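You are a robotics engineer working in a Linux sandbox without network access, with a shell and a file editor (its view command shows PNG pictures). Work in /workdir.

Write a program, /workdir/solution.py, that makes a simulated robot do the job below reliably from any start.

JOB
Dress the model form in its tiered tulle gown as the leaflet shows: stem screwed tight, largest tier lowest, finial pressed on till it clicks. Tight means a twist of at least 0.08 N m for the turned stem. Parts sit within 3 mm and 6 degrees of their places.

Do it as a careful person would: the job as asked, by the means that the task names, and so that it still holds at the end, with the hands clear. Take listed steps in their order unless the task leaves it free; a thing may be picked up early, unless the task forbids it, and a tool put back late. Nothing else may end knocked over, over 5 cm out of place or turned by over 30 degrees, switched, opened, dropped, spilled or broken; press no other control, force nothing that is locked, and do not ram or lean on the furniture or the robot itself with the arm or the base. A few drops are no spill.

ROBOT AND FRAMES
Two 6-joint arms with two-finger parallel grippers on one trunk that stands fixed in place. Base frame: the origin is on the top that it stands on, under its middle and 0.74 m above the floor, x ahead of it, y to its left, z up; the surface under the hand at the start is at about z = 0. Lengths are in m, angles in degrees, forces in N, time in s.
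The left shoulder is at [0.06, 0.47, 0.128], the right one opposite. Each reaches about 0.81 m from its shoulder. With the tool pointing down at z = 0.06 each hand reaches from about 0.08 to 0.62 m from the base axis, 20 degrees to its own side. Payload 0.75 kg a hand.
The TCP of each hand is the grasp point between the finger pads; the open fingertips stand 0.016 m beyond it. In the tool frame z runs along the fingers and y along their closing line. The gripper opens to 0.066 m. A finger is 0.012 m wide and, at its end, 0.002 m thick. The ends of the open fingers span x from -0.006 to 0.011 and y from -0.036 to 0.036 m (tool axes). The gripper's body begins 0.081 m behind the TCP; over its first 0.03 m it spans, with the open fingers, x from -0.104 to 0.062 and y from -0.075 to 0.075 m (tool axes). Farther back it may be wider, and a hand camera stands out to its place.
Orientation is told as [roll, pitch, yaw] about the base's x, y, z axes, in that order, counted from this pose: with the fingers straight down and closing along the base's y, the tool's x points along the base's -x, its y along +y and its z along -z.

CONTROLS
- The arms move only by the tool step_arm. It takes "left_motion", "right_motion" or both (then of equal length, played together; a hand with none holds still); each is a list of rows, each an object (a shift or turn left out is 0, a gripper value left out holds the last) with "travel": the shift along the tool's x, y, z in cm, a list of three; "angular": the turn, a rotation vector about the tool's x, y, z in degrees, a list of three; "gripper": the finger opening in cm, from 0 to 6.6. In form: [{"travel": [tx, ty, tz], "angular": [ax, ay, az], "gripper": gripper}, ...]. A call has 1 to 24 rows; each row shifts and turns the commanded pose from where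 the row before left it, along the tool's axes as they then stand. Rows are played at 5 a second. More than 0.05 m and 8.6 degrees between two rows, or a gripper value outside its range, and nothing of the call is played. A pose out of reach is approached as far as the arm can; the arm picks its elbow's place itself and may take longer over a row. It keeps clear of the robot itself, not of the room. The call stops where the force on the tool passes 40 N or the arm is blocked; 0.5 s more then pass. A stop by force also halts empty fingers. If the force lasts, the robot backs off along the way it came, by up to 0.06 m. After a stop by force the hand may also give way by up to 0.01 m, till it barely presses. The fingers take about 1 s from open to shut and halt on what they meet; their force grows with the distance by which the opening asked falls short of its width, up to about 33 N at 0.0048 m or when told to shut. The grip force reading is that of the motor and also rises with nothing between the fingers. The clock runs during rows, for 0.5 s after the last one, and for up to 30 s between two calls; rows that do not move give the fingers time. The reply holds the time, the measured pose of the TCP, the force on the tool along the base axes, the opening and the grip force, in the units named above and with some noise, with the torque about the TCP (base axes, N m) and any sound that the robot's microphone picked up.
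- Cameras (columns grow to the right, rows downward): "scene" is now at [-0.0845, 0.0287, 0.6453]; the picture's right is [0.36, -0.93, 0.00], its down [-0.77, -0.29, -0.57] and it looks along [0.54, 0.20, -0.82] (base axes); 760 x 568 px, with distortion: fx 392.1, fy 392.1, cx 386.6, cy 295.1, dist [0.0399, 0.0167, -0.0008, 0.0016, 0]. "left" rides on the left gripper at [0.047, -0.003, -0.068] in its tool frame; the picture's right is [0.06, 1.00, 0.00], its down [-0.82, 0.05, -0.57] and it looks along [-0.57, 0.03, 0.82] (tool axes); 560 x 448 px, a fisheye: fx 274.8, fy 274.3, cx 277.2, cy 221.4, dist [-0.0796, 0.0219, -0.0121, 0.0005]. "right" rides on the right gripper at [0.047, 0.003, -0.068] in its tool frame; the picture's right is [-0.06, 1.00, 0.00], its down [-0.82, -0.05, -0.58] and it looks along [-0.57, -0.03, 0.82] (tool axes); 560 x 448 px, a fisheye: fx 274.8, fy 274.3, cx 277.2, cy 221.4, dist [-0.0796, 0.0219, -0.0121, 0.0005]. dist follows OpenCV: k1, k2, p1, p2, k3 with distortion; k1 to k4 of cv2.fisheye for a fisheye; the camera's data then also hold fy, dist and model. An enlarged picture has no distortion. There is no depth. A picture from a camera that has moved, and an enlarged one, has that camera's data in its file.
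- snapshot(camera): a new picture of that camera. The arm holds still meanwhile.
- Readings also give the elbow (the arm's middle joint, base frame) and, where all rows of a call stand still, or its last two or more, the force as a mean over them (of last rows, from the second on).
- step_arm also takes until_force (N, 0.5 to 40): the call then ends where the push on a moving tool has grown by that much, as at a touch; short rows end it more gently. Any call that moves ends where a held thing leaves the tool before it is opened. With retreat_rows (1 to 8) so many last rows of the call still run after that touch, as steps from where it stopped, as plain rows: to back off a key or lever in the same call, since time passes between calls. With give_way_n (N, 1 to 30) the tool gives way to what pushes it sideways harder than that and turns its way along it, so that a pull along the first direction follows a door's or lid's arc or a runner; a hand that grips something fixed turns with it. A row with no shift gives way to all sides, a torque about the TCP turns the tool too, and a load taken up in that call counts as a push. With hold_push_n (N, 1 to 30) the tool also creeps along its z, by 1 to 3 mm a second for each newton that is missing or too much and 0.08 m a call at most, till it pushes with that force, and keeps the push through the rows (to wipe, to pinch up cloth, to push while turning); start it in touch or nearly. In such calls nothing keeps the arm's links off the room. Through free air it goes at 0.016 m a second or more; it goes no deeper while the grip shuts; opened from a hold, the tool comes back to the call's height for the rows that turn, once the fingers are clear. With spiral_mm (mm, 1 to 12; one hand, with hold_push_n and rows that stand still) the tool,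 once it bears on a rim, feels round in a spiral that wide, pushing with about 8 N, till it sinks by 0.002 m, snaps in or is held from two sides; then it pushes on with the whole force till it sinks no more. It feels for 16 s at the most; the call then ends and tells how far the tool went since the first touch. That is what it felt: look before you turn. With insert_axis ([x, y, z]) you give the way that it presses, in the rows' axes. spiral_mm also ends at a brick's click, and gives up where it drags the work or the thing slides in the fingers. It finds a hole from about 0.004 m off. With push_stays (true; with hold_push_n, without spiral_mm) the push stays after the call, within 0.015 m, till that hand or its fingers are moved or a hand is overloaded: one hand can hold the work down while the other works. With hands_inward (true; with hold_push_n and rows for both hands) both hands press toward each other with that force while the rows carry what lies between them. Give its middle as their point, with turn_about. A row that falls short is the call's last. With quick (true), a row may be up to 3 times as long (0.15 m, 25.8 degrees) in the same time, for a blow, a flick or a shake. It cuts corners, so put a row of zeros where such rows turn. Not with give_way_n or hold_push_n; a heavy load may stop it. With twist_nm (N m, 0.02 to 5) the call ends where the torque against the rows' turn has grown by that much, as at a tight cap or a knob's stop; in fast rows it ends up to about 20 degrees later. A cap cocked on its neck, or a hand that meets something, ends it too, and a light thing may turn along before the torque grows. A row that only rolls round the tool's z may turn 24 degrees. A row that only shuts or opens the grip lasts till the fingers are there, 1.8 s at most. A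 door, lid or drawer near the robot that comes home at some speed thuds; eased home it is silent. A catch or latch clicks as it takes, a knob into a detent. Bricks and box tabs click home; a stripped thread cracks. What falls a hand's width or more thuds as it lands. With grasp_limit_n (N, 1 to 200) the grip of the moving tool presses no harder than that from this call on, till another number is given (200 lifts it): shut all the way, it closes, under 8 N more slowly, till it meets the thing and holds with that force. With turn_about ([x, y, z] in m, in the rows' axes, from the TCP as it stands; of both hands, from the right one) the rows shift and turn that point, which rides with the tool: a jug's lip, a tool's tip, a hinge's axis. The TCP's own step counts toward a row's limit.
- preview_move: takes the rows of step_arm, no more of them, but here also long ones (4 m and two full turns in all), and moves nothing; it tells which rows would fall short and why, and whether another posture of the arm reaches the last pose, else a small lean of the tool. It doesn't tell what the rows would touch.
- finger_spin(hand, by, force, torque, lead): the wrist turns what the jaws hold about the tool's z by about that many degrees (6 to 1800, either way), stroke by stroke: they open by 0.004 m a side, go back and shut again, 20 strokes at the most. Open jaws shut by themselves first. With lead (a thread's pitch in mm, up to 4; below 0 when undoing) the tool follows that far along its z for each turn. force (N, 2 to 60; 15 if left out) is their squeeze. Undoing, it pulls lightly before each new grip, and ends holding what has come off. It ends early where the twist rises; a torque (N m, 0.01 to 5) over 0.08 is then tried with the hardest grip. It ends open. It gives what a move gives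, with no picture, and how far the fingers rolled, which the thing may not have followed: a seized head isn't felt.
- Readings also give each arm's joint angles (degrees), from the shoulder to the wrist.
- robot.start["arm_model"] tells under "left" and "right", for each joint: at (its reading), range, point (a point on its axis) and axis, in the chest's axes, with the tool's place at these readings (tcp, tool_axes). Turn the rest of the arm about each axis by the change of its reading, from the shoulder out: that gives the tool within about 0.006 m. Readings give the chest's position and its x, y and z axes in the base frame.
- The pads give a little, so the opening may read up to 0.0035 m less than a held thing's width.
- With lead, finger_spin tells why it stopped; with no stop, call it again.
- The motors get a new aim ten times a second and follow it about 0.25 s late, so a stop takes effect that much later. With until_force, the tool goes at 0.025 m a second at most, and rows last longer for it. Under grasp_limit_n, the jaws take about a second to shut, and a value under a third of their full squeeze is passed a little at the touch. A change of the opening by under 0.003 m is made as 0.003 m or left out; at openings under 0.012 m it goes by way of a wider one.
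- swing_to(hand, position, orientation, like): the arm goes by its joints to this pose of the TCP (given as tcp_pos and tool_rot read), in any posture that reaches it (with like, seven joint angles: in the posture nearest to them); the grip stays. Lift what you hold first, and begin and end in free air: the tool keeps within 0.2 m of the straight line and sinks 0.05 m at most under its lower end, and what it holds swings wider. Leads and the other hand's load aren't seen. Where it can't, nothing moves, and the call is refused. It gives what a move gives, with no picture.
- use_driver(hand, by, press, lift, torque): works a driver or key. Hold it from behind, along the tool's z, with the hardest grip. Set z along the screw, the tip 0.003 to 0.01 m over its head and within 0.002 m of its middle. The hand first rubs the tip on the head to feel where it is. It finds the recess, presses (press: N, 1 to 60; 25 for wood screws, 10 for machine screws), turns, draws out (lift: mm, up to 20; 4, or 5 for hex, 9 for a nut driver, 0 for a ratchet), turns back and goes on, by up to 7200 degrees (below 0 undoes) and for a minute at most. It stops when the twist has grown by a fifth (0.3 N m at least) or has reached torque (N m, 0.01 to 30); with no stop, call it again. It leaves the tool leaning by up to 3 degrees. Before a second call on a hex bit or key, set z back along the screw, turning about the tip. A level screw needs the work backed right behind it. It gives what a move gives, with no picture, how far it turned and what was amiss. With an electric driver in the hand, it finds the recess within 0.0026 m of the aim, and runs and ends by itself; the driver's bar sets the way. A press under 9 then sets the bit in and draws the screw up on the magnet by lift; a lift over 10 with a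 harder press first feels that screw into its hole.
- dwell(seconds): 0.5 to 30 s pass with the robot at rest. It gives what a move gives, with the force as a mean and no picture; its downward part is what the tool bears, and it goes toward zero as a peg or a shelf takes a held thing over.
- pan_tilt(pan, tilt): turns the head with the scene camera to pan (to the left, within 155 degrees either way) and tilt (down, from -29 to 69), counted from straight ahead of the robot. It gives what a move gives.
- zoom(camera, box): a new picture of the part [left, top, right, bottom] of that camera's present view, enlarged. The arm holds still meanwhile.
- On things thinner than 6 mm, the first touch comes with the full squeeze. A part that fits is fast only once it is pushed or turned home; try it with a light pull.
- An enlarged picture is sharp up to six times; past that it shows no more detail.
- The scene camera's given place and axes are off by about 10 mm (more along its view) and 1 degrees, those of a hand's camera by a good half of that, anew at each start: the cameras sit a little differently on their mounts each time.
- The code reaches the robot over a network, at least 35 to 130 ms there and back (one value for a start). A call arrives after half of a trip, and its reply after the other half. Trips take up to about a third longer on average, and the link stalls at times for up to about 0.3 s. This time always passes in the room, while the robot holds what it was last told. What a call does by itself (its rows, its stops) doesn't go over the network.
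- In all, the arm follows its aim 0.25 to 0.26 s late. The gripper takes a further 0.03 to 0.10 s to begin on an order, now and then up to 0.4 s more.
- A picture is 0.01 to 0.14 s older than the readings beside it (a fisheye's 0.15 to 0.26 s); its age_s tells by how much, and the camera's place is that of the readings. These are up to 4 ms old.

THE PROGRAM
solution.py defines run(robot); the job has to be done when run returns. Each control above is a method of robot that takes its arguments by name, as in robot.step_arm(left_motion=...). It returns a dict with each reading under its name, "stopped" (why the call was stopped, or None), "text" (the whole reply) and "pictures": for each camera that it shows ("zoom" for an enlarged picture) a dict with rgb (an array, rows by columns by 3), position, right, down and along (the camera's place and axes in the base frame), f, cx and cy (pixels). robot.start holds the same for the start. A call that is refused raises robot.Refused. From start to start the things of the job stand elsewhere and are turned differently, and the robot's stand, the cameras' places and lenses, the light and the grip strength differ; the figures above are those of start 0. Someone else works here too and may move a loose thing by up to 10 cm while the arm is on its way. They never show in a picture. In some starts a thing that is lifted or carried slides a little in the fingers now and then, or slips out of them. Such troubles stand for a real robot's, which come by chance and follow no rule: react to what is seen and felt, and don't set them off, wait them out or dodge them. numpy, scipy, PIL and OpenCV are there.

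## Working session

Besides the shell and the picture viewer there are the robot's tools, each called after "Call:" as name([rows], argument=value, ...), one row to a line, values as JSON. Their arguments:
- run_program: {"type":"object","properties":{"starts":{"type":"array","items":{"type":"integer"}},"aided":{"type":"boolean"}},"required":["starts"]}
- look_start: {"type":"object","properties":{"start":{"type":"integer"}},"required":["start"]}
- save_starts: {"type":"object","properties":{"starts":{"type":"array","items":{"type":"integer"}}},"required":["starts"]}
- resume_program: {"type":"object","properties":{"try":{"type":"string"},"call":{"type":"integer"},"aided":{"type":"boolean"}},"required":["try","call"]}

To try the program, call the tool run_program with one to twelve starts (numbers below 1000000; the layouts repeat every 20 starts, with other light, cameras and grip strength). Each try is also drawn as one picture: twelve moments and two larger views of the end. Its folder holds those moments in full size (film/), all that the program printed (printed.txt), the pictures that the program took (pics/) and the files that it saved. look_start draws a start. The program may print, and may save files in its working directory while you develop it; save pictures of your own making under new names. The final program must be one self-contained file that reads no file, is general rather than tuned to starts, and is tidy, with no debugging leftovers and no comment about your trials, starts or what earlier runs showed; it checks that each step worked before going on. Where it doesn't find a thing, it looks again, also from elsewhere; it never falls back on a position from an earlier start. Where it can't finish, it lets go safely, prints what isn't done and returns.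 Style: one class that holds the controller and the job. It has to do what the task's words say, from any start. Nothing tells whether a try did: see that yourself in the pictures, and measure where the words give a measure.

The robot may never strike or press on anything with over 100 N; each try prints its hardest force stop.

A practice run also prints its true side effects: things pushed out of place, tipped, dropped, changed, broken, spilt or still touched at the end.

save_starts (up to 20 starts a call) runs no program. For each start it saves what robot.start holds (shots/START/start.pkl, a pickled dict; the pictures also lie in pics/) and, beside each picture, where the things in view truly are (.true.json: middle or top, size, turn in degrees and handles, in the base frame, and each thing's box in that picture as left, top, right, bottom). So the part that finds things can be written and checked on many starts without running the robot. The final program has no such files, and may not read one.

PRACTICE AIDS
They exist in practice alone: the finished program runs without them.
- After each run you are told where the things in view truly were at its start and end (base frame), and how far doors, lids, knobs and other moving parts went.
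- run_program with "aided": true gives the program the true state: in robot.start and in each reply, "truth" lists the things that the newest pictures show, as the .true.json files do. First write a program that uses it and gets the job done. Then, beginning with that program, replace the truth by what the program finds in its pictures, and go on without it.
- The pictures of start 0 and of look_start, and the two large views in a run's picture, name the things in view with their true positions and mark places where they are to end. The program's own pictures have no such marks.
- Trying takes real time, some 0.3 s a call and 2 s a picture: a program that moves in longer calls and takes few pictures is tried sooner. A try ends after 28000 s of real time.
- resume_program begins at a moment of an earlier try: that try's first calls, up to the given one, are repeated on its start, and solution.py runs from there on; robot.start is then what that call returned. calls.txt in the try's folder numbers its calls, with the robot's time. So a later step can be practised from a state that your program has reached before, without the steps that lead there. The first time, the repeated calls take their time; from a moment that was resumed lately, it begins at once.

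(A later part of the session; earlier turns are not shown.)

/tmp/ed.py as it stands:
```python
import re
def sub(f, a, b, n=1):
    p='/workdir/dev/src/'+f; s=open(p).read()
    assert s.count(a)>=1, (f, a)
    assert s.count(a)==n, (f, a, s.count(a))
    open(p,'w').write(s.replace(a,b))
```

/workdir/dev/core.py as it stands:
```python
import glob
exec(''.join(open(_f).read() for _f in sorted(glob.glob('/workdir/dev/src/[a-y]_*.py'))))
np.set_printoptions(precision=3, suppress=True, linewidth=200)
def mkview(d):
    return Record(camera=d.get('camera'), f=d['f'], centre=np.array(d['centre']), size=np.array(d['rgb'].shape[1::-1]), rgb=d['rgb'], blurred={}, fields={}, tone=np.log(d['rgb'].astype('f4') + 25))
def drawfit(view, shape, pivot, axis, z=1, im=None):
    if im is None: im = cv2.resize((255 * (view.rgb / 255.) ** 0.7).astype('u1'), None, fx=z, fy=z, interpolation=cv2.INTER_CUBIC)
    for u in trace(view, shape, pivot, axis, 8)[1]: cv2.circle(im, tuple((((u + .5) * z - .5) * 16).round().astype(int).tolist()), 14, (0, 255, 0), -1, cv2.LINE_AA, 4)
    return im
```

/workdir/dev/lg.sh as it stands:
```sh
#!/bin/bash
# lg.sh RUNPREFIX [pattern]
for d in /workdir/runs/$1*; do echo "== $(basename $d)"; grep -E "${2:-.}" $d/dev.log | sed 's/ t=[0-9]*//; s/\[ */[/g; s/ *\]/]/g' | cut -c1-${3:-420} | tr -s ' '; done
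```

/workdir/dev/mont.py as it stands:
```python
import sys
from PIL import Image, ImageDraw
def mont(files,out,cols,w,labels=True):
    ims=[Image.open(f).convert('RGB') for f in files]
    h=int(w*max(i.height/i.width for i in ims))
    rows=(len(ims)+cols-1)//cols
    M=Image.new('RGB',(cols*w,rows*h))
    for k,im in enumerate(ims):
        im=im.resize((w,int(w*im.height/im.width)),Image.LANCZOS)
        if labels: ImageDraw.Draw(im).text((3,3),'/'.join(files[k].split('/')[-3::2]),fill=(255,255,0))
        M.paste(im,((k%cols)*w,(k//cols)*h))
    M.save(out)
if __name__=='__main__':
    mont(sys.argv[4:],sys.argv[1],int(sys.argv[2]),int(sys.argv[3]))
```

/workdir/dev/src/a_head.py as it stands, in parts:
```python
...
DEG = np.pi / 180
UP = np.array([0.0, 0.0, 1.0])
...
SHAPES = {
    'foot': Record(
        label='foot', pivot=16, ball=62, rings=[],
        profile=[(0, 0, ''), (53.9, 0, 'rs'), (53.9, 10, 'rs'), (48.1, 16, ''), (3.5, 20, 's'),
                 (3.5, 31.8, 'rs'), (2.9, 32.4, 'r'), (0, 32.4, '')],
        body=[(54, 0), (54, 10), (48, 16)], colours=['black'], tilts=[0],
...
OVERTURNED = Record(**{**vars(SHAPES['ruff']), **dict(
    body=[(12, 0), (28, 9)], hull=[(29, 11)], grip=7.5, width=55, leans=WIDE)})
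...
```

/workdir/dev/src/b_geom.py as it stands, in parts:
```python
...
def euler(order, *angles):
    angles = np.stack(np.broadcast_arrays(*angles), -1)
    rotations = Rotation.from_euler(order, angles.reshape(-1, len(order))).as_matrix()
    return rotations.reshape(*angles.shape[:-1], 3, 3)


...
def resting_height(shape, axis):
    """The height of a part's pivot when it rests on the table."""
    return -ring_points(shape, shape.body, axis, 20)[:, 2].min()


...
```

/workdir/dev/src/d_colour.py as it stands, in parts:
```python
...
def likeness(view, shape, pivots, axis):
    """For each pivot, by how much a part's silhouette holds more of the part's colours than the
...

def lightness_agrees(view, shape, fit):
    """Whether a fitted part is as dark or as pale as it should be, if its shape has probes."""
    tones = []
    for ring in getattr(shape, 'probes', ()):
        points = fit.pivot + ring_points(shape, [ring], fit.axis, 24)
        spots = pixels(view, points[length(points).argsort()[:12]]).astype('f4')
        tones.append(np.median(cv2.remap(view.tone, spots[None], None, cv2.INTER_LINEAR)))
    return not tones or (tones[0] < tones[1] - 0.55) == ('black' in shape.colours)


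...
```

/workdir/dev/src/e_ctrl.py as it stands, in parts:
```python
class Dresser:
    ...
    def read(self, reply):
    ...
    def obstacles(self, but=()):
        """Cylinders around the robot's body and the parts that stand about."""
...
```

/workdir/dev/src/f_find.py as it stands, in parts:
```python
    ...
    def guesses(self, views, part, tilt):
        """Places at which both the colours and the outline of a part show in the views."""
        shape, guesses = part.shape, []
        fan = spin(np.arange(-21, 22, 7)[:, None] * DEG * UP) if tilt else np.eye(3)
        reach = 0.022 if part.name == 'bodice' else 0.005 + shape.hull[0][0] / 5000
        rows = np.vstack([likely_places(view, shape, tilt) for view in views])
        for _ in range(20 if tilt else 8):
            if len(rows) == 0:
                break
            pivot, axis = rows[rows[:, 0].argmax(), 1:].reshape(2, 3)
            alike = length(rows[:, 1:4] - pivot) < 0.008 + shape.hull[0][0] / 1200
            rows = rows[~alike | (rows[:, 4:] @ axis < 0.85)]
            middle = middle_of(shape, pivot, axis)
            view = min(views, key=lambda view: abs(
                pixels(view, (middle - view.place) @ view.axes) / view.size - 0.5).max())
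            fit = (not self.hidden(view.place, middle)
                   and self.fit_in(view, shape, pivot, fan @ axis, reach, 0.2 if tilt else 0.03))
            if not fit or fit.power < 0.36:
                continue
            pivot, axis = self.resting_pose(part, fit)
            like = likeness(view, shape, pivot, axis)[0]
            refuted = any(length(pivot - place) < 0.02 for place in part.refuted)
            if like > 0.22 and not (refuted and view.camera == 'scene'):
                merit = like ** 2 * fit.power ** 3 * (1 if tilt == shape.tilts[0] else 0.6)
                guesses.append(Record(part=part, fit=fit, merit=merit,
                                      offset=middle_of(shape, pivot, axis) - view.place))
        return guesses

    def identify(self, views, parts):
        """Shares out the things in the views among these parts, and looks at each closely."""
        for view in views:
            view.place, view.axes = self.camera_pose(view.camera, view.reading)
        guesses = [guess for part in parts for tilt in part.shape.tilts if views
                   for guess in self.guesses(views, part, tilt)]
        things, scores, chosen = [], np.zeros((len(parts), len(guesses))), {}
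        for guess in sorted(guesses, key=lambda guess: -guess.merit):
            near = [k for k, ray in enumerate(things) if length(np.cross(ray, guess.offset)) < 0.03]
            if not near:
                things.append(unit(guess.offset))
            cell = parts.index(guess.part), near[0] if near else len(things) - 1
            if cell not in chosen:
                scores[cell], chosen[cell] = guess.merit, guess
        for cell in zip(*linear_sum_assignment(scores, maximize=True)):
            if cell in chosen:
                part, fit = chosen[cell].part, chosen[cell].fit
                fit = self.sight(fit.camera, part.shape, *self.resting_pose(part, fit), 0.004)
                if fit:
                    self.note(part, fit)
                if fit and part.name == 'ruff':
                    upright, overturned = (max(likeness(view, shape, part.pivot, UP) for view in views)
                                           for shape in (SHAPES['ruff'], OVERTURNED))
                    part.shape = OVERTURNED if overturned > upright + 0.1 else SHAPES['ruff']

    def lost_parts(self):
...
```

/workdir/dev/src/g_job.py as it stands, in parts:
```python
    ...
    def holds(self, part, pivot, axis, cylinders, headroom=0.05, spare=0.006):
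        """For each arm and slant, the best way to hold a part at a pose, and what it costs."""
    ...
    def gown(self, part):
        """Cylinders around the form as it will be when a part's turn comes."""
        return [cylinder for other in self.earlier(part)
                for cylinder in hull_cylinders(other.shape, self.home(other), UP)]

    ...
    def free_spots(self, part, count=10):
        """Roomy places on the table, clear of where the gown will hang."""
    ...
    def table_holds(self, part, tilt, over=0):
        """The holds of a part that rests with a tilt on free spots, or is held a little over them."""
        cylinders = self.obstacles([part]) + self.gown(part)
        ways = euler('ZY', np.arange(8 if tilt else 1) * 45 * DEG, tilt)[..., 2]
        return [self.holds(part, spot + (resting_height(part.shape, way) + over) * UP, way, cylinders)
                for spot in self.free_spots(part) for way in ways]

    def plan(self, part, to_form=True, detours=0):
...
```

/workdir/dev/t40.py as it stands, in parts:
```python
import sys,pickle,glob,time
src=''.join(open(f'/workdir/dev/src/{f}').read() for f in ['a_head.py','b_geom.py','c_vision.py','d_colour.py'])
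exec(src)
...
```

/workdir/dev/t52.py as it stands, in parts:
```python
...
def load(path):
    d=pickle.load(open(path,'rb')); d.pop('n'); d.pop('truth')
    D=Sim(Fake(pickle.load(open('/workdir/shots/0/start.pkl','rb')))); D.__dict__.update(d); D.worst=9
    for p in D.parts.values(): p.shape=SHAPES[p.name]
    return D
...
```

```bash
cd /workdir/dev; ./lg.sh 058 'ruff|PRINT Set' 220 | head -60; cat > t60.py <<'E'
from core import *
import pickle, sys
for f in sys.argv[1:]:
    d = pickle.load(open(f, 'rb')); print(f, d['parts']['ruff'].shape.width, d['parts']['ruff'].pivot)
E
python3 t60.py $(ls ../runs/058_start1/states/*.pkl | sort -V | head -3) $(ls ../runs/058_start4/states/*.pkl | sort -V | head -3)
```

```text
== 058_start1
[12] guesses ruff 0 [(183, [293.0, 328.0, 7.0]), (3, [419.0, 36.0, 7.0])]
[21] fit scene ruff r4 pw 0.58 at [282.8 318.3 11.8] mv [-3. -2.5 4.8] tilt 1.5 dt 1.5
[631] CHECKPOINT ruff
[643] MOVE ruff left from [275. 327. 7.] to [425. 420. 42.] lean -38.0 72.0 
[645] fit left ruff r15 pw 0.41 at [275.1 326.8 5.4] mv [0.1 0.2 -1.6] tilt 0.5 dt 0.5
[650] PRINT Setback: the neck ruff is not in the fingers
[654] CHECKPOINT ruff
[656] fit left ruff r20 pw 0.36 at [244. 104.4 247.5] mv [0.1 -0.1 -0.2] tilt 0.7 dt 0.7
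[658] fit left ruff r20 pw 0.36 at [244. 104.1 247.3] mv [0.2 -0.4 -0.4] tilt 0.2 dt 0.2
[670] guesses ruff 0 [(118, [276.0, 327.0, 7.0])]
[671] fit scene ruff r4 pw 0.58 at [272.9 325. 11.5] mv [-2.8 -2.3 4.5] tilt 1.3 dt 1.3
[671] MOVE ruff left from [275. 327. 7.] FORM [244. 105. 248.] lean -0.0 -0.0 
[673] fit left ruff r15 pw 0.42 at [275. 327.7 8.3] mv [-0.4 0.7 1.3] tilt 2.5 dt 2.5
[678] fit left ruff r8 pw 0.49 at [274. 329.1 29.9] mv [0.4 0.5 0.6] tilt 0.6 dt 0.7
[680] fit left ruff r8 pw 0.59 at [237.7 105.2 296.8] mv [0.7 0. -0.7] tilt 0.5 dt 0.7
[694] LOWER ruff left -1.3 -1.3,0.2,35.0:2.3 -0.0,-0.5,26.8:2.5 -0.5,0.2,24.6:2.5 1.0,-0.6,19.8:2.8 0.8,-0.2,18.4:2.5 -0.0,0.1,15.8:2.5 -0.4,0.5,14.6:2.5 -0.8,1.0,8.7:2.3 -0.6,0.3,2.0:2.1 -0.6,0.5,-1.1:2.1 -0.5,0.2,-1.1:
[697] fit left ruff r10 pw 0.40 at [242.9 105. 248.9] mv [-0.8 0.5 1.2] tilt 2.7 dt 2.7
[697] DONE ruff [243.2 104.7 247.9] None
[700] fit scene ruff r8 pw 0.55 at [238.7 103.1 253.] mv [-4.6 -1.6 5.1] tilt 2.9 dt 2.9
[712] fit left ruff r6 pw 0.30 at [243.5 104.7 247.7] mv [0.4 0.2 -0.2] tilt 1.4 dt 1.4
== 058_start4
[12] guesses ruff 0 [(170, [94.0, 295.0, 7.0]), (7, [328.0, -165.0, 7.0])]
[21] fit scene ruff r4 pw 0.59 at [89.4 288.1 13.] mv [-1.7 -2.8 6.] tilt 0.8 dt 0.8
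[686] CHECKPOINT ruff
[714] MOVE ruff left from [95. 282. 7.] to [425. 465. 42.] lean -38.0 72.0 
[716] fit left ruff r15 pw 0.56 at [95.5 282.3 6.2] mv [0.1 0.3 -0.8] tilt 0.2 dt 0.2
[721] PRINT Setback: the neck ruff is not in the fingers
[725] CHECKPOINT ruff
[727] fit left ruff r20 pw 0.44 at [320.6 51.4 247.8] mv [0.6 -0.2 0.1] tilt 0.2 dt 0.2
[729] fit left ruff r20 pw 0.37 at [320.9 50.9 247.3] mv [0.8 -0.7 -0.4] tilt 0.6 dt 0.6
[739] guesses ruff 0 [(138, [94.0, 281.0, 7.0])]
[740] fit scene ruff r4 pw 0.58 at [92.4 278.5 12.5] mv [-1.6 -2.5 5.5] tilt 0.7 dt 0.7
[746] MOVE ruff left from [94. 281. 7.] FORM [320. 52. 248.] lean 10.0 10.0 
[748] fit left ruff r15 pw 0.56 at [93.8 282. 9.] mv [-0.2 1.3 2.] tilt 1.2 dt 1.2
[753] fit left ruff r8 pw 0.66 at [92.2 282.2 30.4] mv [-0.6 -0.4 -0.4] tilt 0.5 dt 0.5
[755] fit left ruff r8 pw 0.69 at [314.7 45.7 295.9] mv [-0.5 0.4 0.4] tilt 0.2 dt 0.4
[771] LOWER ruff left -1.2 -1.6,0.4,38.4:3.2 1.8,1.3,29.5:2.0 -0.1,1.2,25.1:3.2 0.1,0.7,22.6:-0.7 -1.0,-0.4,21.7:2.2 -0.3,-0.4,18.3:2.9 0.5,-0.0,15.9:3.0 0.3,0.2,13.2:2.8 1.0,0.7,8.4:1.5 0.9,0.6,1.9:2.5 0.5,0.2,-0.9:2.6 
[774] fit left ruff r10 pw 0.44 at [320.6 52.3 248.6] mv [0.7 0.8 0.9] tilt 3.7 dt 3.7
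[774] DONE ruff [320.9 51.8 247.9] None
[777] fit scene ruff r8 pw 0.61 at [316.2 51.3 251.5] mv [-4.8 -0.5 3.7] tilt 2.4 dt 2.4
[789] fit left ruff r6 pw 0.44 at [320.2 52.8 248.4] mv [-0.4 1.1 0.6] tilt 3.7 dt 3.7
../runs/058_start1/states/1.pkl 24 [0.28 0.18 0.02]
../runs/058_start1/states/170.pkl 55 [0.275 0.327 0.007]
../runs/058_start1/states/228.pkl 55 [0.275 0.327 0.007]
../runs/058_start4/states/1.pkl 24 [0.28 0.18 0.02]
../runs/058_start4/states/166.pkl 55 [0.095 0.281 0.007]
../runs/058_start4/states/300.pkl 55 [0.095 0.282 0.007]
```

```bash
cd /workdir/dev; python3 - <<'E'
exec(open('/tmp/ed.py').read())
F='f_find.py'
sub(F, '''                if fit and part.name == 'ruff':
                    upright, overturned = (max(likeness(view, shape, part.pivot, UP) for view in views)
                                           for shape in (SHAPES['ruff'], OVERTURNED))
                    part.shape = OVERTURNED if overturned > upright + 0.1 else SHAPES['ruff']
''', '')
sub(F, '''            like = likeness(view, shape, pivot, axis)[0]
''', '''            look = ruff_shape(view, pivot) if part.name == 'ruff' else shape
            like = likeness(view, look, pivot, axis)[0]
''')
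sub(F, "Record(part=part, fit=fit, merit=merit,", "Record(part=part, shape=look, fit=fit, merit=merit,")
sub(F, '''                part, fit = chosen[cell].part, chosen[cell].fit
''', '''                part, fit = chosen[cell].part, chosen[cell].fit
                part.shape = chosen[cell].shape
''')
sub('d_colour.py', '''def lightness_agrees(''', '''def ruff_shape(view, pivot):
    """Which way up the ruff lies, told by where its frill shows round its collar."""
    upright, overturned = (likeness(view, shape, pivot, UP)[0]
                           for shape in (SHAPES['ruff'], OVERTURNED))
    return OVERTURNED if overturned > upright + 0.1 else SHAPES['ruff']


def lightness_agrees(''')
sub('g_job.py', '''        """The holds of a part that rests with a tilt on free spots, or is held a little over them."""
        cylinders = self.obstacles([part]) + self.gown(part)
        ways = euler('ZY', np.arange(8 if tilt else 1) * 45 * DEG, tilt)[..., 2]
        return [self.holds(part, spot + (resting_height(part.shape, way) + over) * UP, way, cylinders)
                for spot in self.free_spots(part) for way in ways]
''', '''        """The holds of a part that rests with a tilt on the free spots, or so far over them."""
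        cylinders = self.obstacles([part]) + self.gown(part)
        axes = euler('ZY', np.arange(8 if tilt else 1) * 45 * DEG, tilt)[..., 2]
        height = resting_height(part.shape, axes[0]) + over
        return [self.holds(part, spot + height * UP, axis, cylinders)
                for spot in self.free_spots(part) for axis in axes]
''')
E
./build.sh dev/full.py; awk 'length>100{print FILENAME": "FNR}' src/*; head -40 t53.py; head -30 t50.py
```

```text
1915 solution.py
from core import *
for name in ('finial','stem','sash'):
    shape=SHAPES[name]
    for tilt in (86,88,90,92,94):
        axis=euler('ZY',0,tilt*DEG)[:,2]; axes=approaches(shape,axis); out=[]
        for dz in (0,):
            pivot=np.array([.3,.2,resting_height(shape,euler('ZY',0,90*DEG)[:,2])+dz])
            for s in (-38,52):
                k=np.argmin(abs(SLANTS-s*DEG)); A=axes[k]; tcp=grasp_point(shape,pivot,axis,grasp(shape,k),A)
                lean=np.degrees(np.arctan2(-A[...,2,0],-A[...,2,2])); low=lowest_point(tcp,A,opening_for(shape.width/1000))
                j=np.argmin(abs(lean)+100*abs(A[:,2,1])); out.append((s,round(lean[j],1),round(1000*low[j],1)))
        print(name,tilt,[tuple(map(float,o)) for o in out])
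    A=approaches(shape,UP)
    for s in (-38,52):
        k=np.argmin(abs(SLANTS-s*DEG)); tcp=grasp_point(shape,np.array([.3,.2,shape.pivot/1000]),UP,grasp(shape,k),A[k]); print('  standing',s,round(1000*lowest_point(tcp,A[k],opening_for(shape.width/1000))[0],1))
from t47 import *
D=synth(3); part=D.parts['stem']
m=D.plan(part); D.set_down(D.pick(part,m),m); print(m.pivot,m.axis,part.pivot*1000,part.axis)
for pv in (m.pivot,part.pivot):
    h=D.holds(part,pv,part.axis,D.obstacles([part])); print([(int(np.degrees(SLANTS[k])) if k<ENDWISE else 'E',round(c,1)) for k,c in enumerate(h.cost[0].tolist()) if c<np.inf])
```

Call:
run_program(starts=[187,188,189,190,193,194,195,196,197,198,199,200])

```text
start 187: the program ran to its end; ended at 874 s after 1002 calls; force stops 0; side effects: none; picture: runs/059_start187/film.png
truly, at the start (base frame, m): model form foot middle [0.231, -0.031, 0.017], turned 171.0 degrees; hoop cage middle [0.23, -0.161, 0.038], turned 90.0 degrees; largest tulle tier middle [0.409, 0.449, 0.056], turned 94.0 degrees; large tulle tier middle [0.389, 0.25, 0.046], turned 94.0 degrees; medium tulle tier middle [0.415, -0.111, 0.04], turned -160.0 degrees; small tulle tier middle [0.425, 0.054, 0.033], turned 91.0 degrees; satin sash middle [0.262, 0.353, 0.014], turned -18.0 degrees; model bodice middle [0.145, 0.13, 0.04], turned -177.0 degrees; neck ruff middle [0.131, 0.35, 0.006], turned 12.0 degrees; pearl choker middle [0.25, 0.13, 0.004], turned 36.0 degrees; turned stem middle [0.213, 0.274, 0.014], turned 95.0 degrees; neck finial middle [0.266, 0.493, 0.01], turned -165.0 degrees; feed block middle [0.445, -0.5, 0.027], turned -90.0 degrees; rubber buffer middle [0.295, -0.418, 0.007], turned -90.0 degrees; thumb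 nut middle [0.445, -0.595, 0.008], turned 90.0 degrees; fluter yoke middle [0.39, -0.325, 0.014], turned -90.0 degrees
truly, at the end (base frame, m): model form foot middle [0.232, -0.029, 0.017], turned 170.0 degrees; hoop cage middle [0.232, -0.029, 0.058], turned 89.0 degrees; largest tulle tier middle [0.232, -0.029, 0.062], turned 33.0 degrees; large tulle tier middle [0.232, -0.03, 0.094], turned 64.0 degrees; medium tulle tier middle [0.232, -0.03, 0.123], turned -140.0 degrees; small tulle tier middle [0.231, -0.03, 0.152], turned 89.0 degrees; satin sash middle [0.231, -0.029, 0.186], turned -89.0 degrees; model bodice middle [0.233, -0.029, 0.228], turned 135.0 degrees; neck ruff middle [0.231, -0.03, 0.246], turned 132.0 degrees; pearl choker middle [0.232, -0.03, 0.255], turned 96.0 degrees; turned stem middle [0.232, -0.029, 0.046], turned -95.0 degrees; neck finial middle [0.232, -0.029, 0.273], turned 128.0 degrees; rubber buffer middle [0.295, -0.418, 0.007], turned -90.0 degrees; feed block middle [0.445, -0.5, 0.027], turned -90.0 degrees; half bearing middle [0.22, -0.418, 0.008], turned -90.0 degrees; rubber buffer middle [0.295, -0.362, 0.007], turned -90.0 degrees
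Setback: the left arm stopped: stopped in row 5 (left hand): the held thing left the tool; the commanded pose is now the measured one
The form is dressed.

start 188: the program ran to its end; ended at 844 s after 1483 calls; force stops 0; side effects: none; picture: runs/059_start188/film.png
truly, at the start (base frame, m): model form foot middle [0.31, 0.155, 0.017], turned -97.0 degrees; hoop cage middle [0.139, -0.038, 0.038], turned 38.0 degrees; largest tulle tier middle [0.398, 0.557, 0.056], turned 93.0 degrees; large tulle tier middle [0.399, 0.328, 0.046], turned 87.0 degrees; medium tulle tier middle [0.402, -0.017, 0.04], turned 34.0 degrees; small tulle tier middle [0.455, 0.164, 0.033], turned 94.0 degrees; satin sash middle [0.119, 0.198, 0.014], turned 166.0 degrees; model bodice middle [0.164, 0.59, 0.04], turned -4.0 degrees; neck ruff middle [0.197, 0.42, 0.006], turned 50.0 degrees; pearl choker middle [0.205, 0.095, 0.004], turned -58.0 degrees; turned stem middle [0.186, 0.285, 0.014], turned -76.0 degrees; neck finial middle [0.262, 0.261, 0.01], turned 79.0 degrees; feed block middle [0.445, -0.4, 0.027], turned -90.0 degrees; thumb nut middle [0.445, -0.495, 0.008], turned 90.0 degrees; thumb nut middle [0.445, -0.56, 0.008], turned 90.0 degrees; fluter leaflet middle [0.629, -0.47, 0.133], turned -90.0 degrees
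truly, at the end (base frame, m): model form foot middle [0.31, 0.154, 0.017], turned -99.0 degrees; hoop cage middle [0.311, 0.154, 0.058], turned 29.0 degrees; largest tulle tier middle [0.31, 0.154, 0.062], turned 33.0 degrees; large tulle tier middle [0.311, 0.153, 0.094], turned 47.0 degrees; medium tulle tier middle [0.311, 0.154, 0.123], turned 34.0 degrees; small tulle tier middle [0.31, 0.154, 0.152], turned 125.0 degrees; satin sash middle [0.311, 0.154, 0.186], turned 136.0 degrees; model bodice middle [0.31, 0.154, 0.228], turned -103.0 degrees; neck ruff middle [0.311, 0.153, 0.246], turned 91.0 degrees; pearl choker middle [0.311, 0.154, 0.255], turned 93.0 degrees; turned stem middle [0.31, 0.154, 0.046], turned 180.0 degrees; neck finial middle [0.311, 0.154, 0.273], turned 175.0 degrees; thumb nut middle [0.445, -0.495, 0.008], turned 90.0 degrees; feed block middle [0.445, -0.4, 0.027], turned -90.0 degrees; thumb nut middle [0.445, -0.56, 0.008], turned 90.0 degrees; rubber buffer middle [0.295, -0.318, 0.007], turned -90.0 degrees
Setback: the turned stem is not where it was
Setback: the turned stem did not stay where it was put
The form is dressed.

start 189: the program ran to its end; ended at 864 s after 888 calls; force stops 0; side effects: none; picture: runs/059_start189/film.png
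truly, at the start (base frame, m): model form foot middle [0.327, 0.033, 0.017], turned -60.0 degrees; hoop cage middle [0.138, -0.095, 0.038], turned -51.0 degrees; largest tulle tier middle [0.42, 0.467, 0.056], turned -179.0 degrees; large tulle tier middle [0.406, 0.266, 0.046], turned 88.0 degrees; medium tulle tier middle [0.466, -0.168, 0.04], turned -174.0 degrees; small tulle tier middle [0.465, 0.08, 0.033], turned 90.0 degrees; satin sash middle [0.204, 0.209, 0.014], turned 142.0 degrees; model bodice middle [0.165, 0.049, 0.04], turned -38.0 degrees; neck ruff middle [0.26, 0.425, 0.006], turned 114.0 degrees; pearl choker middle [0.282, -0.161, 0.004], turned -129.0 degrees; turned stem middle [0.336, 0.138, 0.014], turned -94.0 degrees; neck finial middle [0.132, 0.214, 0.01], turned -148.0 degrees; double bearing middle [0.295, -0.25, 0.015], turned -90.0 degrees; gown leaflet middle [0.638, 0.175, 0.133], turned -90.0 degrees; half bearing middle [0.22, -0.25, 0.008], turned -90.0 degrees; double bearing middle [0.295, -0.306, 0.015], turned -90.0 degrees
truly, at the end (base frame, m): model form foot middle [0.328, 0.031, 0.017], turned -60.0 degrees; largest tulle tier middle [0.328, 0.031, 0.062], turned 131.0 degrees; large tulle tier middle [0.328, 0.031, 0.094], turned 67.0 degrees; medium tulle tier middle [0.328, 0.031, 0.123], turned -145.0 degrees; small tulle tier middle [0.328, 0.031, 0.152], turned 119.0 degrees; satin sash middle [0.328, 0.031, 0.186], turned 131.0 degrees; model bodice middle [0.327, 0.029, 0.228], turned -20.0 degrees; neck ruff middle [0.328, 0.031, 0.246], turned -168.0 degrees; pearl choker middle [0.327, 0.03, 0.255], turned 79.0 degrees; turned stem middle [0.328, 0.031, 0.046], turned -161.0 degrees; neck finial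 middle [0.328, 0.03, 0.273], turned 53.0 degrees; rubber buffer middle [0.295, -0.418, 0.007], turned -90.0 degrees; feed block middle [0.445, -0.5, 0.027], turned -90.0 degrees; half bearing middle [0.22, -0.418, 0.008], turned -90.0 degrees; rubber buffer middle [0.295, -0.362, 0.007], turned -90.0 degrees; half bearing middle [0.22, -0.362, 0.008], turned -90.0 degrees
The form is dressed.

start 190: the program ran to its end; ended at 782 s after 790 calls; force stops 0; side effects: none; picture: runs/059_start190/film.png
truly, at the start (base frame, m): model form foot middle [0.3, 0.095, 0.017], turned -90.0 degrees; hoop cage middle [0.184, -0.12, 0.038], turned 45.0 degrees; largest tulle tier middle [0.407, 0.466, 0.056], turned 72.0 degrees; large tulle tier middle [0.44, 0.255, 0.046], turned 90.0 degrees; medium tulle tier middle [0.385, -0.106, 0.04], turned -101.0 degrees; small tulle tier middle [0.445, 0.079, 0.033], turned 34.0 degrees; satin sash middle [0.159, 0.009, 0.014], turned 179.0 degrees; model bodice middle [0.201, 0.265, 0.04], turned 164.0 degrees; neck ruff middle [0.293, 0.27, 0.006], turned -167.0 degrees; pearl choker middle [0.163, 0.155, 0.004], turned 90.0 degrees; turned stem middle [0.104, 0.083, 0.014], turned 177.0 degrees; neck finial middle [0.183, 0.323, 0.01], turned -37.0 degrees; feed block middle [0.445, -0.5, 0.027], turned -90.0 degrees; rubber buffer middle [0.295, -0.418, 0.007], turned -90.0 degrees; thumb nut middle [0.445, -0.595, 0.008], turned 90.0 degrees; fluter yoke middle [0.39, -0.325, 0.014], turned -90.0 degrees
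truly, at the end (base frame, m): model form foot middle [0.301, 0.093, 0.017], turned -90.0 degrees; largest tulle tier middle [0.3, 0.093, 0.062], turned 11.0 degrees; large tulle tier middle [0.301, 0.093, 0.094], turned 50.0 degrees; medium tulle tier middle [0.3, 0.093, 0.123], turned -101.0 degrees; small tulle tier middle [0.3, 0.094, 0.152], turned 64.0 degrees; satin sash middle [0.3, 0.094, 0.186], turned 180.0 degrees; model bodice middle [0.301, 0.095, 0.228], turned 165.0 degrees; neck ruff middle [0.3, 0.094, 0.246], turned 155.0 degrees; pearl choker middle [0.3, 0.094, 0.255], turned 141.0 degrees; turned stem middle [0.301, 0.093, 0.046], turned 169.0 degrees; neck finial middle [0.301, 0.094, 0.273], turned -49.0 degrees; rubber buffer middle [0.295, -0.418, 0.007], turned -90.0 degrees; feed block middle [0.445, -0.5, 0.027], turned -90.0 degrees; half bearing middle [0.22, -0.418, 0.008], turned -90.0 degrees; rubber buffer middle [0.295, -0.362, 0.007], turned -90.0 degrees; half bearing middle [0.22, -0.362, 0.008], turned -90.0 degrees
Setback: the left arm stopped: stopped in row 5 (left hand): the held thing left the tool; the commanded pose is now the measured one
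The form is dressed.

start 193: the program ran to its end; ended at 759 s after 846 calls; force stops 0; side effects: none; picture: runs/059_start193/film.png
truly, at the start (base frame, m): model form foot middle [0.304, 0.103, 0.017], turned -88.0 degrees; hoop cage middle [0.274, -0.086, 0.038], turned 13.0 degrees; largest tulle tier middle [0.405, 0.482, 0.056], turned 25.0 degrees; large tulle tier middle [0.408, 0.273, 0.046], turned 97.0 degrees; medium tulle tier middle [0.475, -0.148, 0.04], turned -145.0 degrees; small tulle tier middle [0.457, 0.044, 0.033], turned 96.0 degrees; satin sash middle [0.123, 0.279, 0.014], turned 22.0 degrees; model bodice middle [0.191, 0.371, 0.04], turned 173.0 degrees; neck ruff middle [0.196, 0.518, 0.006], turned 173.0 degrees; pearl choker middle [0.252, 0.207, 0.004], turned 37.0 degrees; turned stem middle [0.114, 0.192, 0.014], turned 127.0 degrees; neck finial middle [0.264, 0.353, 0.01], turned 8.0 degrees; double bearing middle [0.295, -0.25, 0.015], turned -90.0 degrees; half bearing middle [0.22, -0.25, 0.008], turned -90.0 degrees; double bearing middle [0.295, -0.306, 0.015], turned -90.0 degrees; half bearing middle [0.22, -0.306, 0.008], turned -90.0 degrees
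truly, at the end (base frame, m): model form foot middle [0.303, 0.102, 0.017], turned -87.0 degrees; hoop cage middle [0.303, 0.102, 0.058], turned 23.0 degrees; largest tulle tier middle [0.303, 0.102, 0.062], turned -34.0 degrees; large tulle tier middle [0.303, 0.102, 0.094], turned 66.0 degrees; medium tulle tier middle [0.304, 0.102, 0.123], turned -116.0 degrees; small tulle tier middle [0.303, 0.102, 0.152], turned 55.0 degrees; satin sash middle [0.304, 0.102, 0.186], turned 2.0 degrees; model bodice middle [0.305, 0.103, 0.228], turned 152.0 degrees; neck ruff middle [0.304, 0.102, 0.246], turned 103.0 degrees; pearl choker middle [0.304, 0.102, 0.255], turned -34.0 degrees; turned stem middle [0.303, 0.102, 0.046], turned -175.0 degrees; neck finial middle [0.304, 0.102, 0.273], turned 123.0 degrees; rubber buffer middle [0.295, -0.418, 0.007], turned -90.0 degrees; feed block middle [0.445, -0.5, 0.027], turned -90.0 degrees; half bearing middle [0.22, -0.418, 0.008], turned -90.0 degrees; rubber buffer middle [0.295, -0.362, 0.007], turned -90.0 degrees
Setback: the turned stem is not where it was
The form is dressed.

start 194: the program ran to its end; ended at 793 s after 881 calls; force stops 0; side effects: none; picture: runs/059_start194/film.png
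truly, at the start (base frame, m): model form foot middle [0.338, 0.088, 0.017], turned -85.0 degrees; hoop cage middle [0.186, -0.087, 0.038], turned 155.0 degrees; largest tulle tier middle [0.416, 0.479, 0.056], turned 87.0 degrees; large tulle tier middle [0.417, 0.267, 0.046], turned 164.0 degrees; medium tulle tier middle [0.412, -0.088, 0.04], turned 30.0 degrees; small tulle tier middle [0.465, 0.08, 0.033], turned 90.0 degrees; satin sash middle [0.15, 0.241, 0.014], turned 4.0 degrees; model bodice middle [0.072, 0.225, 0.04], turned 20.0 degrees; neck ruff middle [0.021, 0.321, 0.006], turned -108.0 degrees; pearl choker middle [0.137, 0.045, 0.004], turned 9.0 degrees; turned stem middle [0.226, 0.201, 0.014], turned 107.0 degrees; neck finial middle [0.281, 0.302, 0.01], turned -177.0 degrees; feed block middle [0.445, -0.5, 0.027], turned -90.0 degrees; rubber buffer middle [0.295, -0.418, 0.007], turned -90.0 degrees; thumb nut middle [0.445, -0.595, 0.008], turned 90.0 degrees; fluter yoke middle [0.39, -0.325, 0.014], turned -90.0 degrees
truly, at the end (base frame, m): model form foot middle [0.339, 0.087, 0.017], turned -86.0 degrees; hoop cage middle [0.339, 0.087, 0.058], turned 175.0 degrees; largest tulle tier middle [0.339, 0.087, 0.062], turned 27.0 degrees; large tulle tier middle [0.339, 0.087, 0.094], turned 145.0 degrees; medium tulle tier middle [0.339, 0.087, 0.123], turned 31.0 degrees; small tulle tier middle [0.339, 0.088, 0.152], turned 50.0 degrees; satin sash middle [0.339, 0.087, 0.186], turned -24.0 degrees; model bodice middle [0.34, 0.086, 0.228], turned 52.0 degrees; neck ruff middle [0.34, 0.087, 0.246], turned 143.0 degrees; pearl choker middle [0.339, 0.087, 0.255], turned 52.0 degrees; turned stem middle [0.339, 0.087, 0.046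], turned -106.0 degrees; neck finial middle [0.339, 0.087, 0.273], turned 129.0 degrees; rubber buffer middle [0.295, -0.418, 0.007], turned -90.0 degrees; feed block middle [0.445, -0.5, 0.027], turned -90.0 degrees; half bearing middle [0.22, -0.418, 0.008], turned -90.0 degrees; rubber buffer middle [0.295, -0.362, 0.007], turned -90.0 degrees
Setback: the left arm stopped: stopped in row 3 (left hand): the held thing left the tool; the commanded pose is now the measured one
The form is dressed.

start 195: the program ran to its end; ended at 739 s after 611 calls; force stops 0; side effects: none; picture: runs/059_start195/film.png
truly, at the start (base frame, m): model form foot middle [0.3, 0.08, 0.017], turned -99.0 degrees; hoop cage middle [0.207, -0.093, 0.038], turned -43.0 degrees; largest tulle tier middle [0.407, 0.452, 0.056], turned 94.0 degrees; large tulle tier middle [0.442, 0.234, 0.046], turned 90.0 degrees; medium tulle tier middle [0.433, -0.08, 0.04], turned 94.0 degrees; small tulle tier middle [0.442, 0.079, 0.033], turned -80.0 degrees; satin sash middle [0.299, 0.267, 0.014], turned -165.0 degrees; model bodice middle [0.203, 0.337, 0.04], turned 162.0 degrees; neck ruff middle [0.244, 0.428, 0.006], turned -54.0 degrees; pearl choker middle [0.317, 0.182, 0.004], turned -37.0 degrees; turned stem middle [0.191, 0.179, 0.014], turned -94.0 degrees; neck finial middle [0.243, 0.213, 0.01], turned 74.0 degrees; feed block middle [0.445, -0.5, 0.027], turned -90.0 degrees; rubber buffer middle [0.295, -0.418, 0.007], turned -90.0 degrees; thumb nut middle [0.445, -0.595, 0.008], turned 90.0 degrees; fluter yoke middle [0.39, -0.325, 0.014], turned -90.0 degrees
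truly, at the end (base frame, m): model form foot middle [0.3, 0.08, 0.017], turned -99.0 degrees; hoop cage middle [0.3, 0.08, 0.058], turned -12.0 degrees; largest tulle tier middle [0.3, 0.081, 0.062], turned 34.0 degrees; large tulle tier middle [0.3, 0.08, 0.094], turned 60.0 degrees; medium tulle tier middle [0.3, 0.081, 0.123], turned 112.0 degrees; small tulle tier middle [0.3, 0.08, 0.152], turned -141.0 degrees; satin sash middle [0.3, 0.08, 0.186], turned 135.0 degrees; model bodice middle [0.301, 0.081, 0.228], turned 142.0 degrees; neck ruff middle [0.3, 0.081, 0.246], turned -73.0 degrees; pearl choker middle [0.3, 0.08, 0.255], turned 93.0 degrees; turned stem middle [0.3, 0.08, 0.046], turned 156.0 degrees; neck finial middle [0.3, 0.08, 0.273], turned 119.0 degrees; rubber buffer middle [0.295, -0.418, 0.007], turned -90.0 degrees; half bearing middle [0.22, -0.418, 0.008], turned -90.0 degrees; feed block middle [0.445, -0.5, 0.027], turned -90.0 degrees; rubber buffer middle [0.295, -0.362, 0.007], turned -90.0 degrees
The form is dressed.

start 196: the program ran to its end; ended at 881 s after 914 calls; force stops 0; side effects: none; picture: runs/059_start196/film.png
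truly, at the start (base frame, m): model form foot middle [0.322, 0.076, 0.017], turned -10.0 degrees; hoop cage middle [0.155, -0.143, 0.038], turned 87.0 degrees; largest tulle tier middle [0.43, 0.44, 0.056], turned 90.0 degrees; large tulle tier middle [0.436, 0.239, 0.046], turned 91.0 degrees; medium tulle tier middle [0.451, -0.133, 0.04], turned 93.0 degrees; small tulle tier middle [0.46, 0.078, 0.033], turned 86.0 degrees; satin sash middle [0.269, 0.368, 0.014], turned -161.0 degrees; model bodice middle [0.249, 0.217, 0.04], turned -3.0 degrees; neck ruff middle [0.248, 0.467, 0.006], turned -86.0 degrees; pearl choker middle [0.224, 0.023, 0.004], turned 61.0 degrees; turned stem middle [0.158, 0.365, 0.014], turned -60.0 degrees; neck finial middle [0.312, 0.42, 0.01], turned -174.0 degrees; double bearing middle [0.295, -0.25, 0.015], turned -90.0 degrees; half bearing middle [0.22, -0.25, 0.008], turned -90.0 degrees; double bearing middle [0.295, -0.306, 0.015], turned -90.0 degrees; chalk cartridge middle [0.395, 0.635, 0.022], turned 90.0 degrees
truly, at the end (base frame, m): model form foot middle [0.323, 0.074, 0.017], turned -10.0 degrees; hoop cage middle [0.323, 0.074, 0.058], turned 77.0 degrees; largest tulle tier middle [0.323, 0.074, 0.062], turned 40.0 degrees; large tulle tier middle [0.323, 0.074, 0.094], turned 61.0 degrees; medium tulle tier middle [0.323, 0.074, 0.123], turned 113.0 degrees; small tulle tier middle [0.323, 0.074, 0.152], turned 115.0 degrees; satin sash middle [0.323, 0.073, 0.186], turned 118.0 degrees; model bodice middle [0.323, 0.072, 0.228], turned -5.0 degrees; neck ruff middle [0.323, 0.074, 0.246], turned -156.0 degrees; pearl choker middle [0.322, 0.074, 0.255], turned 10.0 degrees; turned stem middle [0.323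, 0.074, 0.046], turned -30.0 degrees; neck finial middle [0.323, 0.074, 0.273], turned 136.0 degrees; rubber buffer middle [0.295, -0.418, 0.007], turned -90.0 degrees; feed block middle [0.445, -0.5, 0.027], turned -90.0 degrees; half bearing middle [0.22, -0.418, 0.008], turned -90.0 degrees; rubber buffer middle [0.295, -0.362, 0.007], turned -90.0 degrees
The form is dressed.

start 197: the program ran to its end; ended at 827 s after 870 calls; force stops 0; side effects: none; picture: runs/059_start197/film.png
truly, at the start (base frame, m): model form foot middle [0.284, 0.057, 0.017], turned -88.0 degrees; hoop cage middle [0.219, -0.125, 0.038], turned -52.0 degrees; largest tulle tier middle [0.363, 0.459, 0.056], turned -121.0 degrees; large tulle tier middle [0.431, 0.25, 0.046], turned 90.0 degrees; medium tulle tier middle [0.401, -0.136, 0.04], turned -111.0 degrees; small tulle tier middle [0.423, 0.056, 0.033], turned -11.0 degrees; satin sash middle [0.126, 0.007, 0.014], turned -14.0 degrees; model bodice middle [0.077, 0.186, 0.04], turned -71.0 degrees; neck ruff middle [0.309, 0.25, 0.006], turned -175.0 degrees; pearl choker middle [0.292, 0.143, 0.004], turned 171.0 degrees; turned stem middle [0.214, 0.256, 0.014], turned 154.0 degrees; neck finial middle [0.201, 0.491, 0.01], turned -109.0 degrees; double bearing middle [0.295, -0.25, 0.015], turned -90.0 degrees; half bearing middle [0.22, -0.25, 0.008], turned -90.0 degrees; double bearing middle [0.295, -0.306, 0.015], turned -90.0 degrees; half bearing middle [0.22, -0.306, 0.008], turned -90.0 degrees
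truly, at the end (base frame, m): model form foot middle [0.285, 0.055, 0.017], turned -88.0 degrees; hoop cage middle [0.285, 0.055, 0.058], turned -42.0 degrees; largest tulle tier middle [0.285, 0.055, 0.062], turned 179.0 degrees; large tulle tier middle [0.285, 0.056, 0.094], turned 50.0 degrees; medium tulle tier middle [0.285, 0.056, 0.123], turned -92.0 degrees; small tulle tier middle [0.285, 0.055, 0.152], turned -22.0 degrees; satin sash middle [0.285, 0.055, 0.186], turned -85.0 degrees; model bodice middle [0.285, 0.054, 0.228], turned -52.0 degrees; neck ruff middle [0.285, 0.055, 0.246], turned 163.0 degrees; pearl choker middle [0.285, 0.055, 0.255], turned -162.0 degrees; turned stem middle [0.285, 0.055, 0.046], turned -171.0 degrees; neck finial middle [0.286, 0.055, 0.273], turned 136.0 degrees; rubber buffer middle [0.295, -0.418, 0.007], turned -90.0 degrees; feed block middle [0.445, -0.5, 0.027], turned -90.0 degrees; half bearing middle [0.22, -0.418, 0.008], turned -90.0 degrees; rubber buffer middle [0.295, -0.362, 0.007], turned -90.0 degrees
The form is dressed.

start 198: the program ran to its end; ended at 786 s after 642 calls; force stops 0; side effects: none; picture: runs/059_start198/film.png
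truly, at the start (base frame, m): model form foot middle [0.282, 0.074, 0.017], turned -93.0 degrees; hoop cage middle [0.207, -0.124, 0.038], turned -60.0 degrees; largest tulle tier middle [0.425, 0.442, 0.056], turned 86.0 degrees; large tulle tier middle [0.44, 0.255, 0.046], turned 90.0 degrees; medium tulle tier middle [0.381, -0.15, 0.04], turned -170.0 degrees; small tulle tier middle [0.442, 0.089, 0.033], turned 158.0 degrees; satin sash middle [0.221, 0.341, 0.014], turned 159.0 degrees; model bodice middle [0.162, 0.074, 0.04], turned -48.0 degrees; neck ruff middle [0.175, 0.189, 0.006], turned -117.0 degrees; pearl choker middle [0.317, 0.233, 0.004], turned -66.0 degrees; turned stem middle [0.281, 0.336, 0.014], turned -170.0 degrees; neck finial middle [0.081, 0.171, 0.01], turned 25.0 degrees; feed block middle [0.445, -0.5, 0.027], turned -90.0 degrees; rubber buffer middle [0.295, -0.418, 0.007], turned -90.0 degrees; thumb nut middle [0.445, -0.595, 0.008], turned 90.0 degrees; fluter yoke middle [0.39, -0.325, 0.014], turned -90.0 degrees
truly, at the end (base frame, m): model form foot middle [0.282, 0.072, 0.017], turned -95.0 degrees; hoop cage middle [0.281, 0.072, 0.058], turned -40.0 degrees; largest tulle tier middle [0.281, 0.072, 0.062], turned 36.0 degrees; large tulle tier middle [0.281, 0.072, 0.094], turned 49.0 degrees; medium tulle tier middle [0.282, 0.072, 0.123], turned -140.0 degrees; small tulle tier middle [0.282, 0.073, 0.152], turned 178.0 degrees; satin sash middle [0.282, 0.072, 0.186], turned 139.0 degrees; model bodice middle [0.281, 0.072, 0.228], turned -67.0 degrees; neck ruff middle [0.282, 0.072, 0.246], turned -128.0 degrees; pearl choker middle [0.282, 0.073, 0.255], turned -106.0 degrees; turned stem middle [0.282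, 0.072, 0.046], turned 124.0 degrees; neck finial middle [0.282, 0.072, 0.273], turned 120.0 degrees; rubber buffer middle [0.295, -0.418, 0.007], turned -90.0 degrees; feed block middle [0.445, -0.5, 0.027], turned -90.0 degrees; half bearing middle [0.22, -0.418, 0.008], turned -90.0 degrees; rubber buffer middle [0.295, -0.362, 0.007], turned -90.0 degrees
The form is dressed.

start 199: the program ran to its end; ended at 812 s after 959 calls; force stops 0; side effects: none; picture: runs/059_start199/film.png
truly, at the start (base frame, m): model form foot middle [0.32, 0.072, 0.017], turned 95.0 degrees; hoop cage middle [0.226, -0.102, 0.038], turned -106.0 degrees; largest tulle tier middle [0.494, 0.462, 0.056], turned -72.0 degrees; large tulle tier middle [0.42, 0.247, 0.046], turned 89.0 degrees; medium tulle tier middle [0.422, -0.115, 0.04], turned -114.0 degrees; small tulle tier middle [0.448, 0.059, 0.033], turned 90.0 degrees; satin sash middle [0.285, 0.257, 0.014], turned -51.0 degrees; model bodice middle [0.181, 0.547, 0.04], turned -129.0 degrees; neck ruff middle [0.181, 0.302, 0.006], turned 100.0 degrees; pearl choker middle [0.197, 0.015, 0.004], turned -152.0 degrees; turned stem middle [0.296, 0.175, 0.014], turned 68.0 degrees; neck finial middle [0.139, 0.123, 0.01], turned 129.0 degrees; feed block middle [0.445, -0.5, 0.027], turned -90.0 degrees; rubber buffer middle [0.295, -0.418, 0.007], turned -90.0 degrees; thumb nut middle [0.445, -0.595, 0.008], turned 90.0 degrees; fluter yoke middle [0.39, -0.325, 0.014], turned -90.0 degrees
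truly, at the end (base frame, m): model form foot middle [0.32, 0.07, 0.017], turned 95.0 degrees; largest tulle tier middle [0.321, 0.07, 0.062], turned -122.0 degrees; large tulle tier middle [0.321, 0.07, 0.094], turned 69.0 degrees; medium tulle tier middle [0.321, 0.07, 0.123], turned -90.0 degrees; small tulle tier middle [0.321, 0.07, 0.152], turned 80.0 degrees; satin sash middle [0.321, 0.071, 0.186], turned -41.0 degrees; model bodice middle [0.322, 0.071, 0.228], turned 151.0 degrees; neck ruff middle [0.321, 0.07, 0.246], turned 90.0 degrees; pearl choker middle [0.321, 0.07, 0.255], turned 125.0 degrees; turned stem middle [0.32, 0.07, 0.046], turned -81.0 degrees; neck finial middle [0.321, 0.07, 0.273], turned 105.0 degrees; rubber buffer middle [0.295, -0.418, 0.007], turned -90.0 degrees; feed block middle [0.445, -0.5, 0.027], turned -90.0 degrees; half bearing middle [0.22, -0.418, 0.008], turned -90.0 degrees; rubber buffer middle [0.295, -0.362, 0.007], turned -90.0 degrees; half bearing middle [0.22, -0.362, 0.008], turned -90.0 degrees
The form is dressed.

start 200: the program ran to its end; ended at 801 s after 957 calls; force stops 0; side effects: none; picture: runs/059_start200/film.png
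truly, at the start (base frame, m): model form foot middle [0.288, 0.11, 0.017], turned -93.0 degrees; hoop cage middle [0.185, -0.145, 0.038], turned 103.0 degrees; largest tulle tier middle [0.391, 0.477, 0.056], turned -140.0 degrees; large tulle tier middle [0.442, 0.234, 0.046], turned 90.0 degrees; medium tulle tier middle [0.421, -0.078, 0.04], turned -79.0 degrees; small tulle tier middle [0.444, 0.072, 0.033], turned 84.0 degrees; satin sash middle [0.279, 0.29, 0.014], turned 141.0 degrees; model bodice middle [0.134, 0.168, 0.04], turned 169.0 degrees; neck ruff middle [0.18, 0.36, 0.006], turned 26.0 degrees; pearl choker middle [0.125, 0.066, 0.004], turned -38.0 degrees; turned stem middle [0.263, 0.007, 0.014], turned 19.0 degrees; neck finial middle [0.199, 0.258, 0.01], turned -110.0 degrees; double bearing middle [0.295, -0.25, 0.015], turned -90.0 degrees; half bearing middle [0.22, -0.25, 0.008], turned -90.0 degrees; double bearing middle [0.295, -0.306, 0.015], turned -90.0 degrees; half bearing middle [0.22, -0.306, 0.008], turned -90.0 degrees
truly, at the end (base frame, m): model form foot middle [0.288, 0.109, 0.017], turned -93.0 degrees; hoop cage middle [0.288, 0.109, 0.058], turned 123.0 degrees; largest tulle tier middle [0.288, 0.11, 0.062], turned 159.0 degrees; large tulle tier middle [0.288, 0.11, 0.094], turned 50.0 degrees; medium tulle tier middle [0.288, 0.11, 0.123], turned -50.0 degrees; small tulle tier middle [0.288, 0.11, 0.152], turned 114.0 degrees; satin sash middle [0.288, 0.109, 0.186], turned 101.0 degrees; model bodice middle [0.288, 0.11, 0.228], turned -160.0 degrees; neck ruff middle [0.289, 0.109, 0.246], turned 7.0 degrees; pearl choker middle [0.288, 0.109, 0.255], turned -27.0 degrees; turned stem middle [0.288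, 0.109, 0.046], turned -99.0 degrees; neck finial middle [0.289, 0.109, 0.273], turned 106.0 degrees; rubber buffer middle [0.295, -0.418, 0.007], turned -90.0 degrees; feed block middle [0.445, -0.5, 0.027], turned -90.0 degrees; half bearing middle [0.22, -0.418, 0.008], turned -90.0 degrees; rubber buffer middle [0.295, -0.362, 0.007], turned -90.0 degrees
The form is dressed.
```

```bash
cd /workdir/dev; ./lg.sh 059 'MOVE ruff' 150
```

```text
== 059_start187
[740] MOVE ruff left from [132. 343. 7.] FORM [223. -39. 248.] lean -30.0 -30.0 
== 059_start188
[1352] MOVE ruff left from [193. 420. 7.] FORM [307. 155. 248.] lean -10.0 -10.0 
== 059_start189
[585] MOVE ruff left from [256. 428. 7.] FORM [328. 35. 248.] lean -30.0 -30.0 
== 059_start190
[619] MOVE ruff left from [298. 275. 7.] FORM [309. 100. 248.] lean 10.0 10.0 
== 059_start193
[725] MOVE ruff left from [201. 515. 7.] FORM [306. 98. 248.] lean -0.0 -0.0 
== 059_start194
[744] MOVE ruff left from [26. 324. 7.] FORM [351. 102. 248.] lean -20.0 -20.0 
== 059_start195
[502] MOVE ruff left from [238. 432. 7.] FORM [297. 85. 248.] lean -0.0 -0.0 
== 059_start196
[686] MOVE ruff left from [249. 462. 7.] FORM [318. 68. 248.] lean 10.0 10.0 
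== 059_start197
[525] MOVE ruff left from [309. 253. 7.] FORM [288. 57. 248.] lean 10.0 10.0 
== 059_start198
[523] MOVE ruff left from [180. 187. 7.] FORM [285. 70. 248.] lean 10.0 10.0 
== 059_start199
[771] MOVE ruff left from [183. 304. 7.] FORM [324. 74. 248.] lean 10.0 10.0 
== 059_start200
[713] MOVE ruff left from [191. 356. 7.] FORM [296. 104. 248.] lean 10.0 10.0 
```

```bash
cd /workdir; ls; ls runs | head -8; ls runs/002*/pics runs/001*/pics 2>/dev/null | head -40; ls /workdir/*.png /workdir/dev/*.png /tmp/*leaf* 2>/dev/null
```

```text
dev
pics
runs
shots
solution.py
start0
view
002_start0
003_start0
004_start0
005_start0
006_start0
007_start0
007_start10
007_start14
runs/002_start0/pics:
000_left.json
000_left.png
000_right.json
000_right.png
000_scene.json
000_scene.png
001_zoom.json
001_zoom.png
002_zoom.json
002_zoom.png
003_zoom.json
003_zoom.png
004_zoom.json
004_zoom.png
005_zoom.json
005_zoom.png
006_zoom.json
006_zoom.png
007_zoom.json
007_zoom.png
008_zoom.json
008_zoom.png
009_zoom.json
009_zoom.png
010_zoom.json
010_zoom.png
011_zoom.json
011_zoom.png
012_zoom.json
012_zoom.png
```

```bash
cd /workdir; ls view pics | head -40; python3 dev/mont.py /tmp/m.png 4 400 runs/002_start0/pics/00[1-8]_zoom.png
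```

```text
pics:

view:
a.png
b.png
c.png
m.png
```

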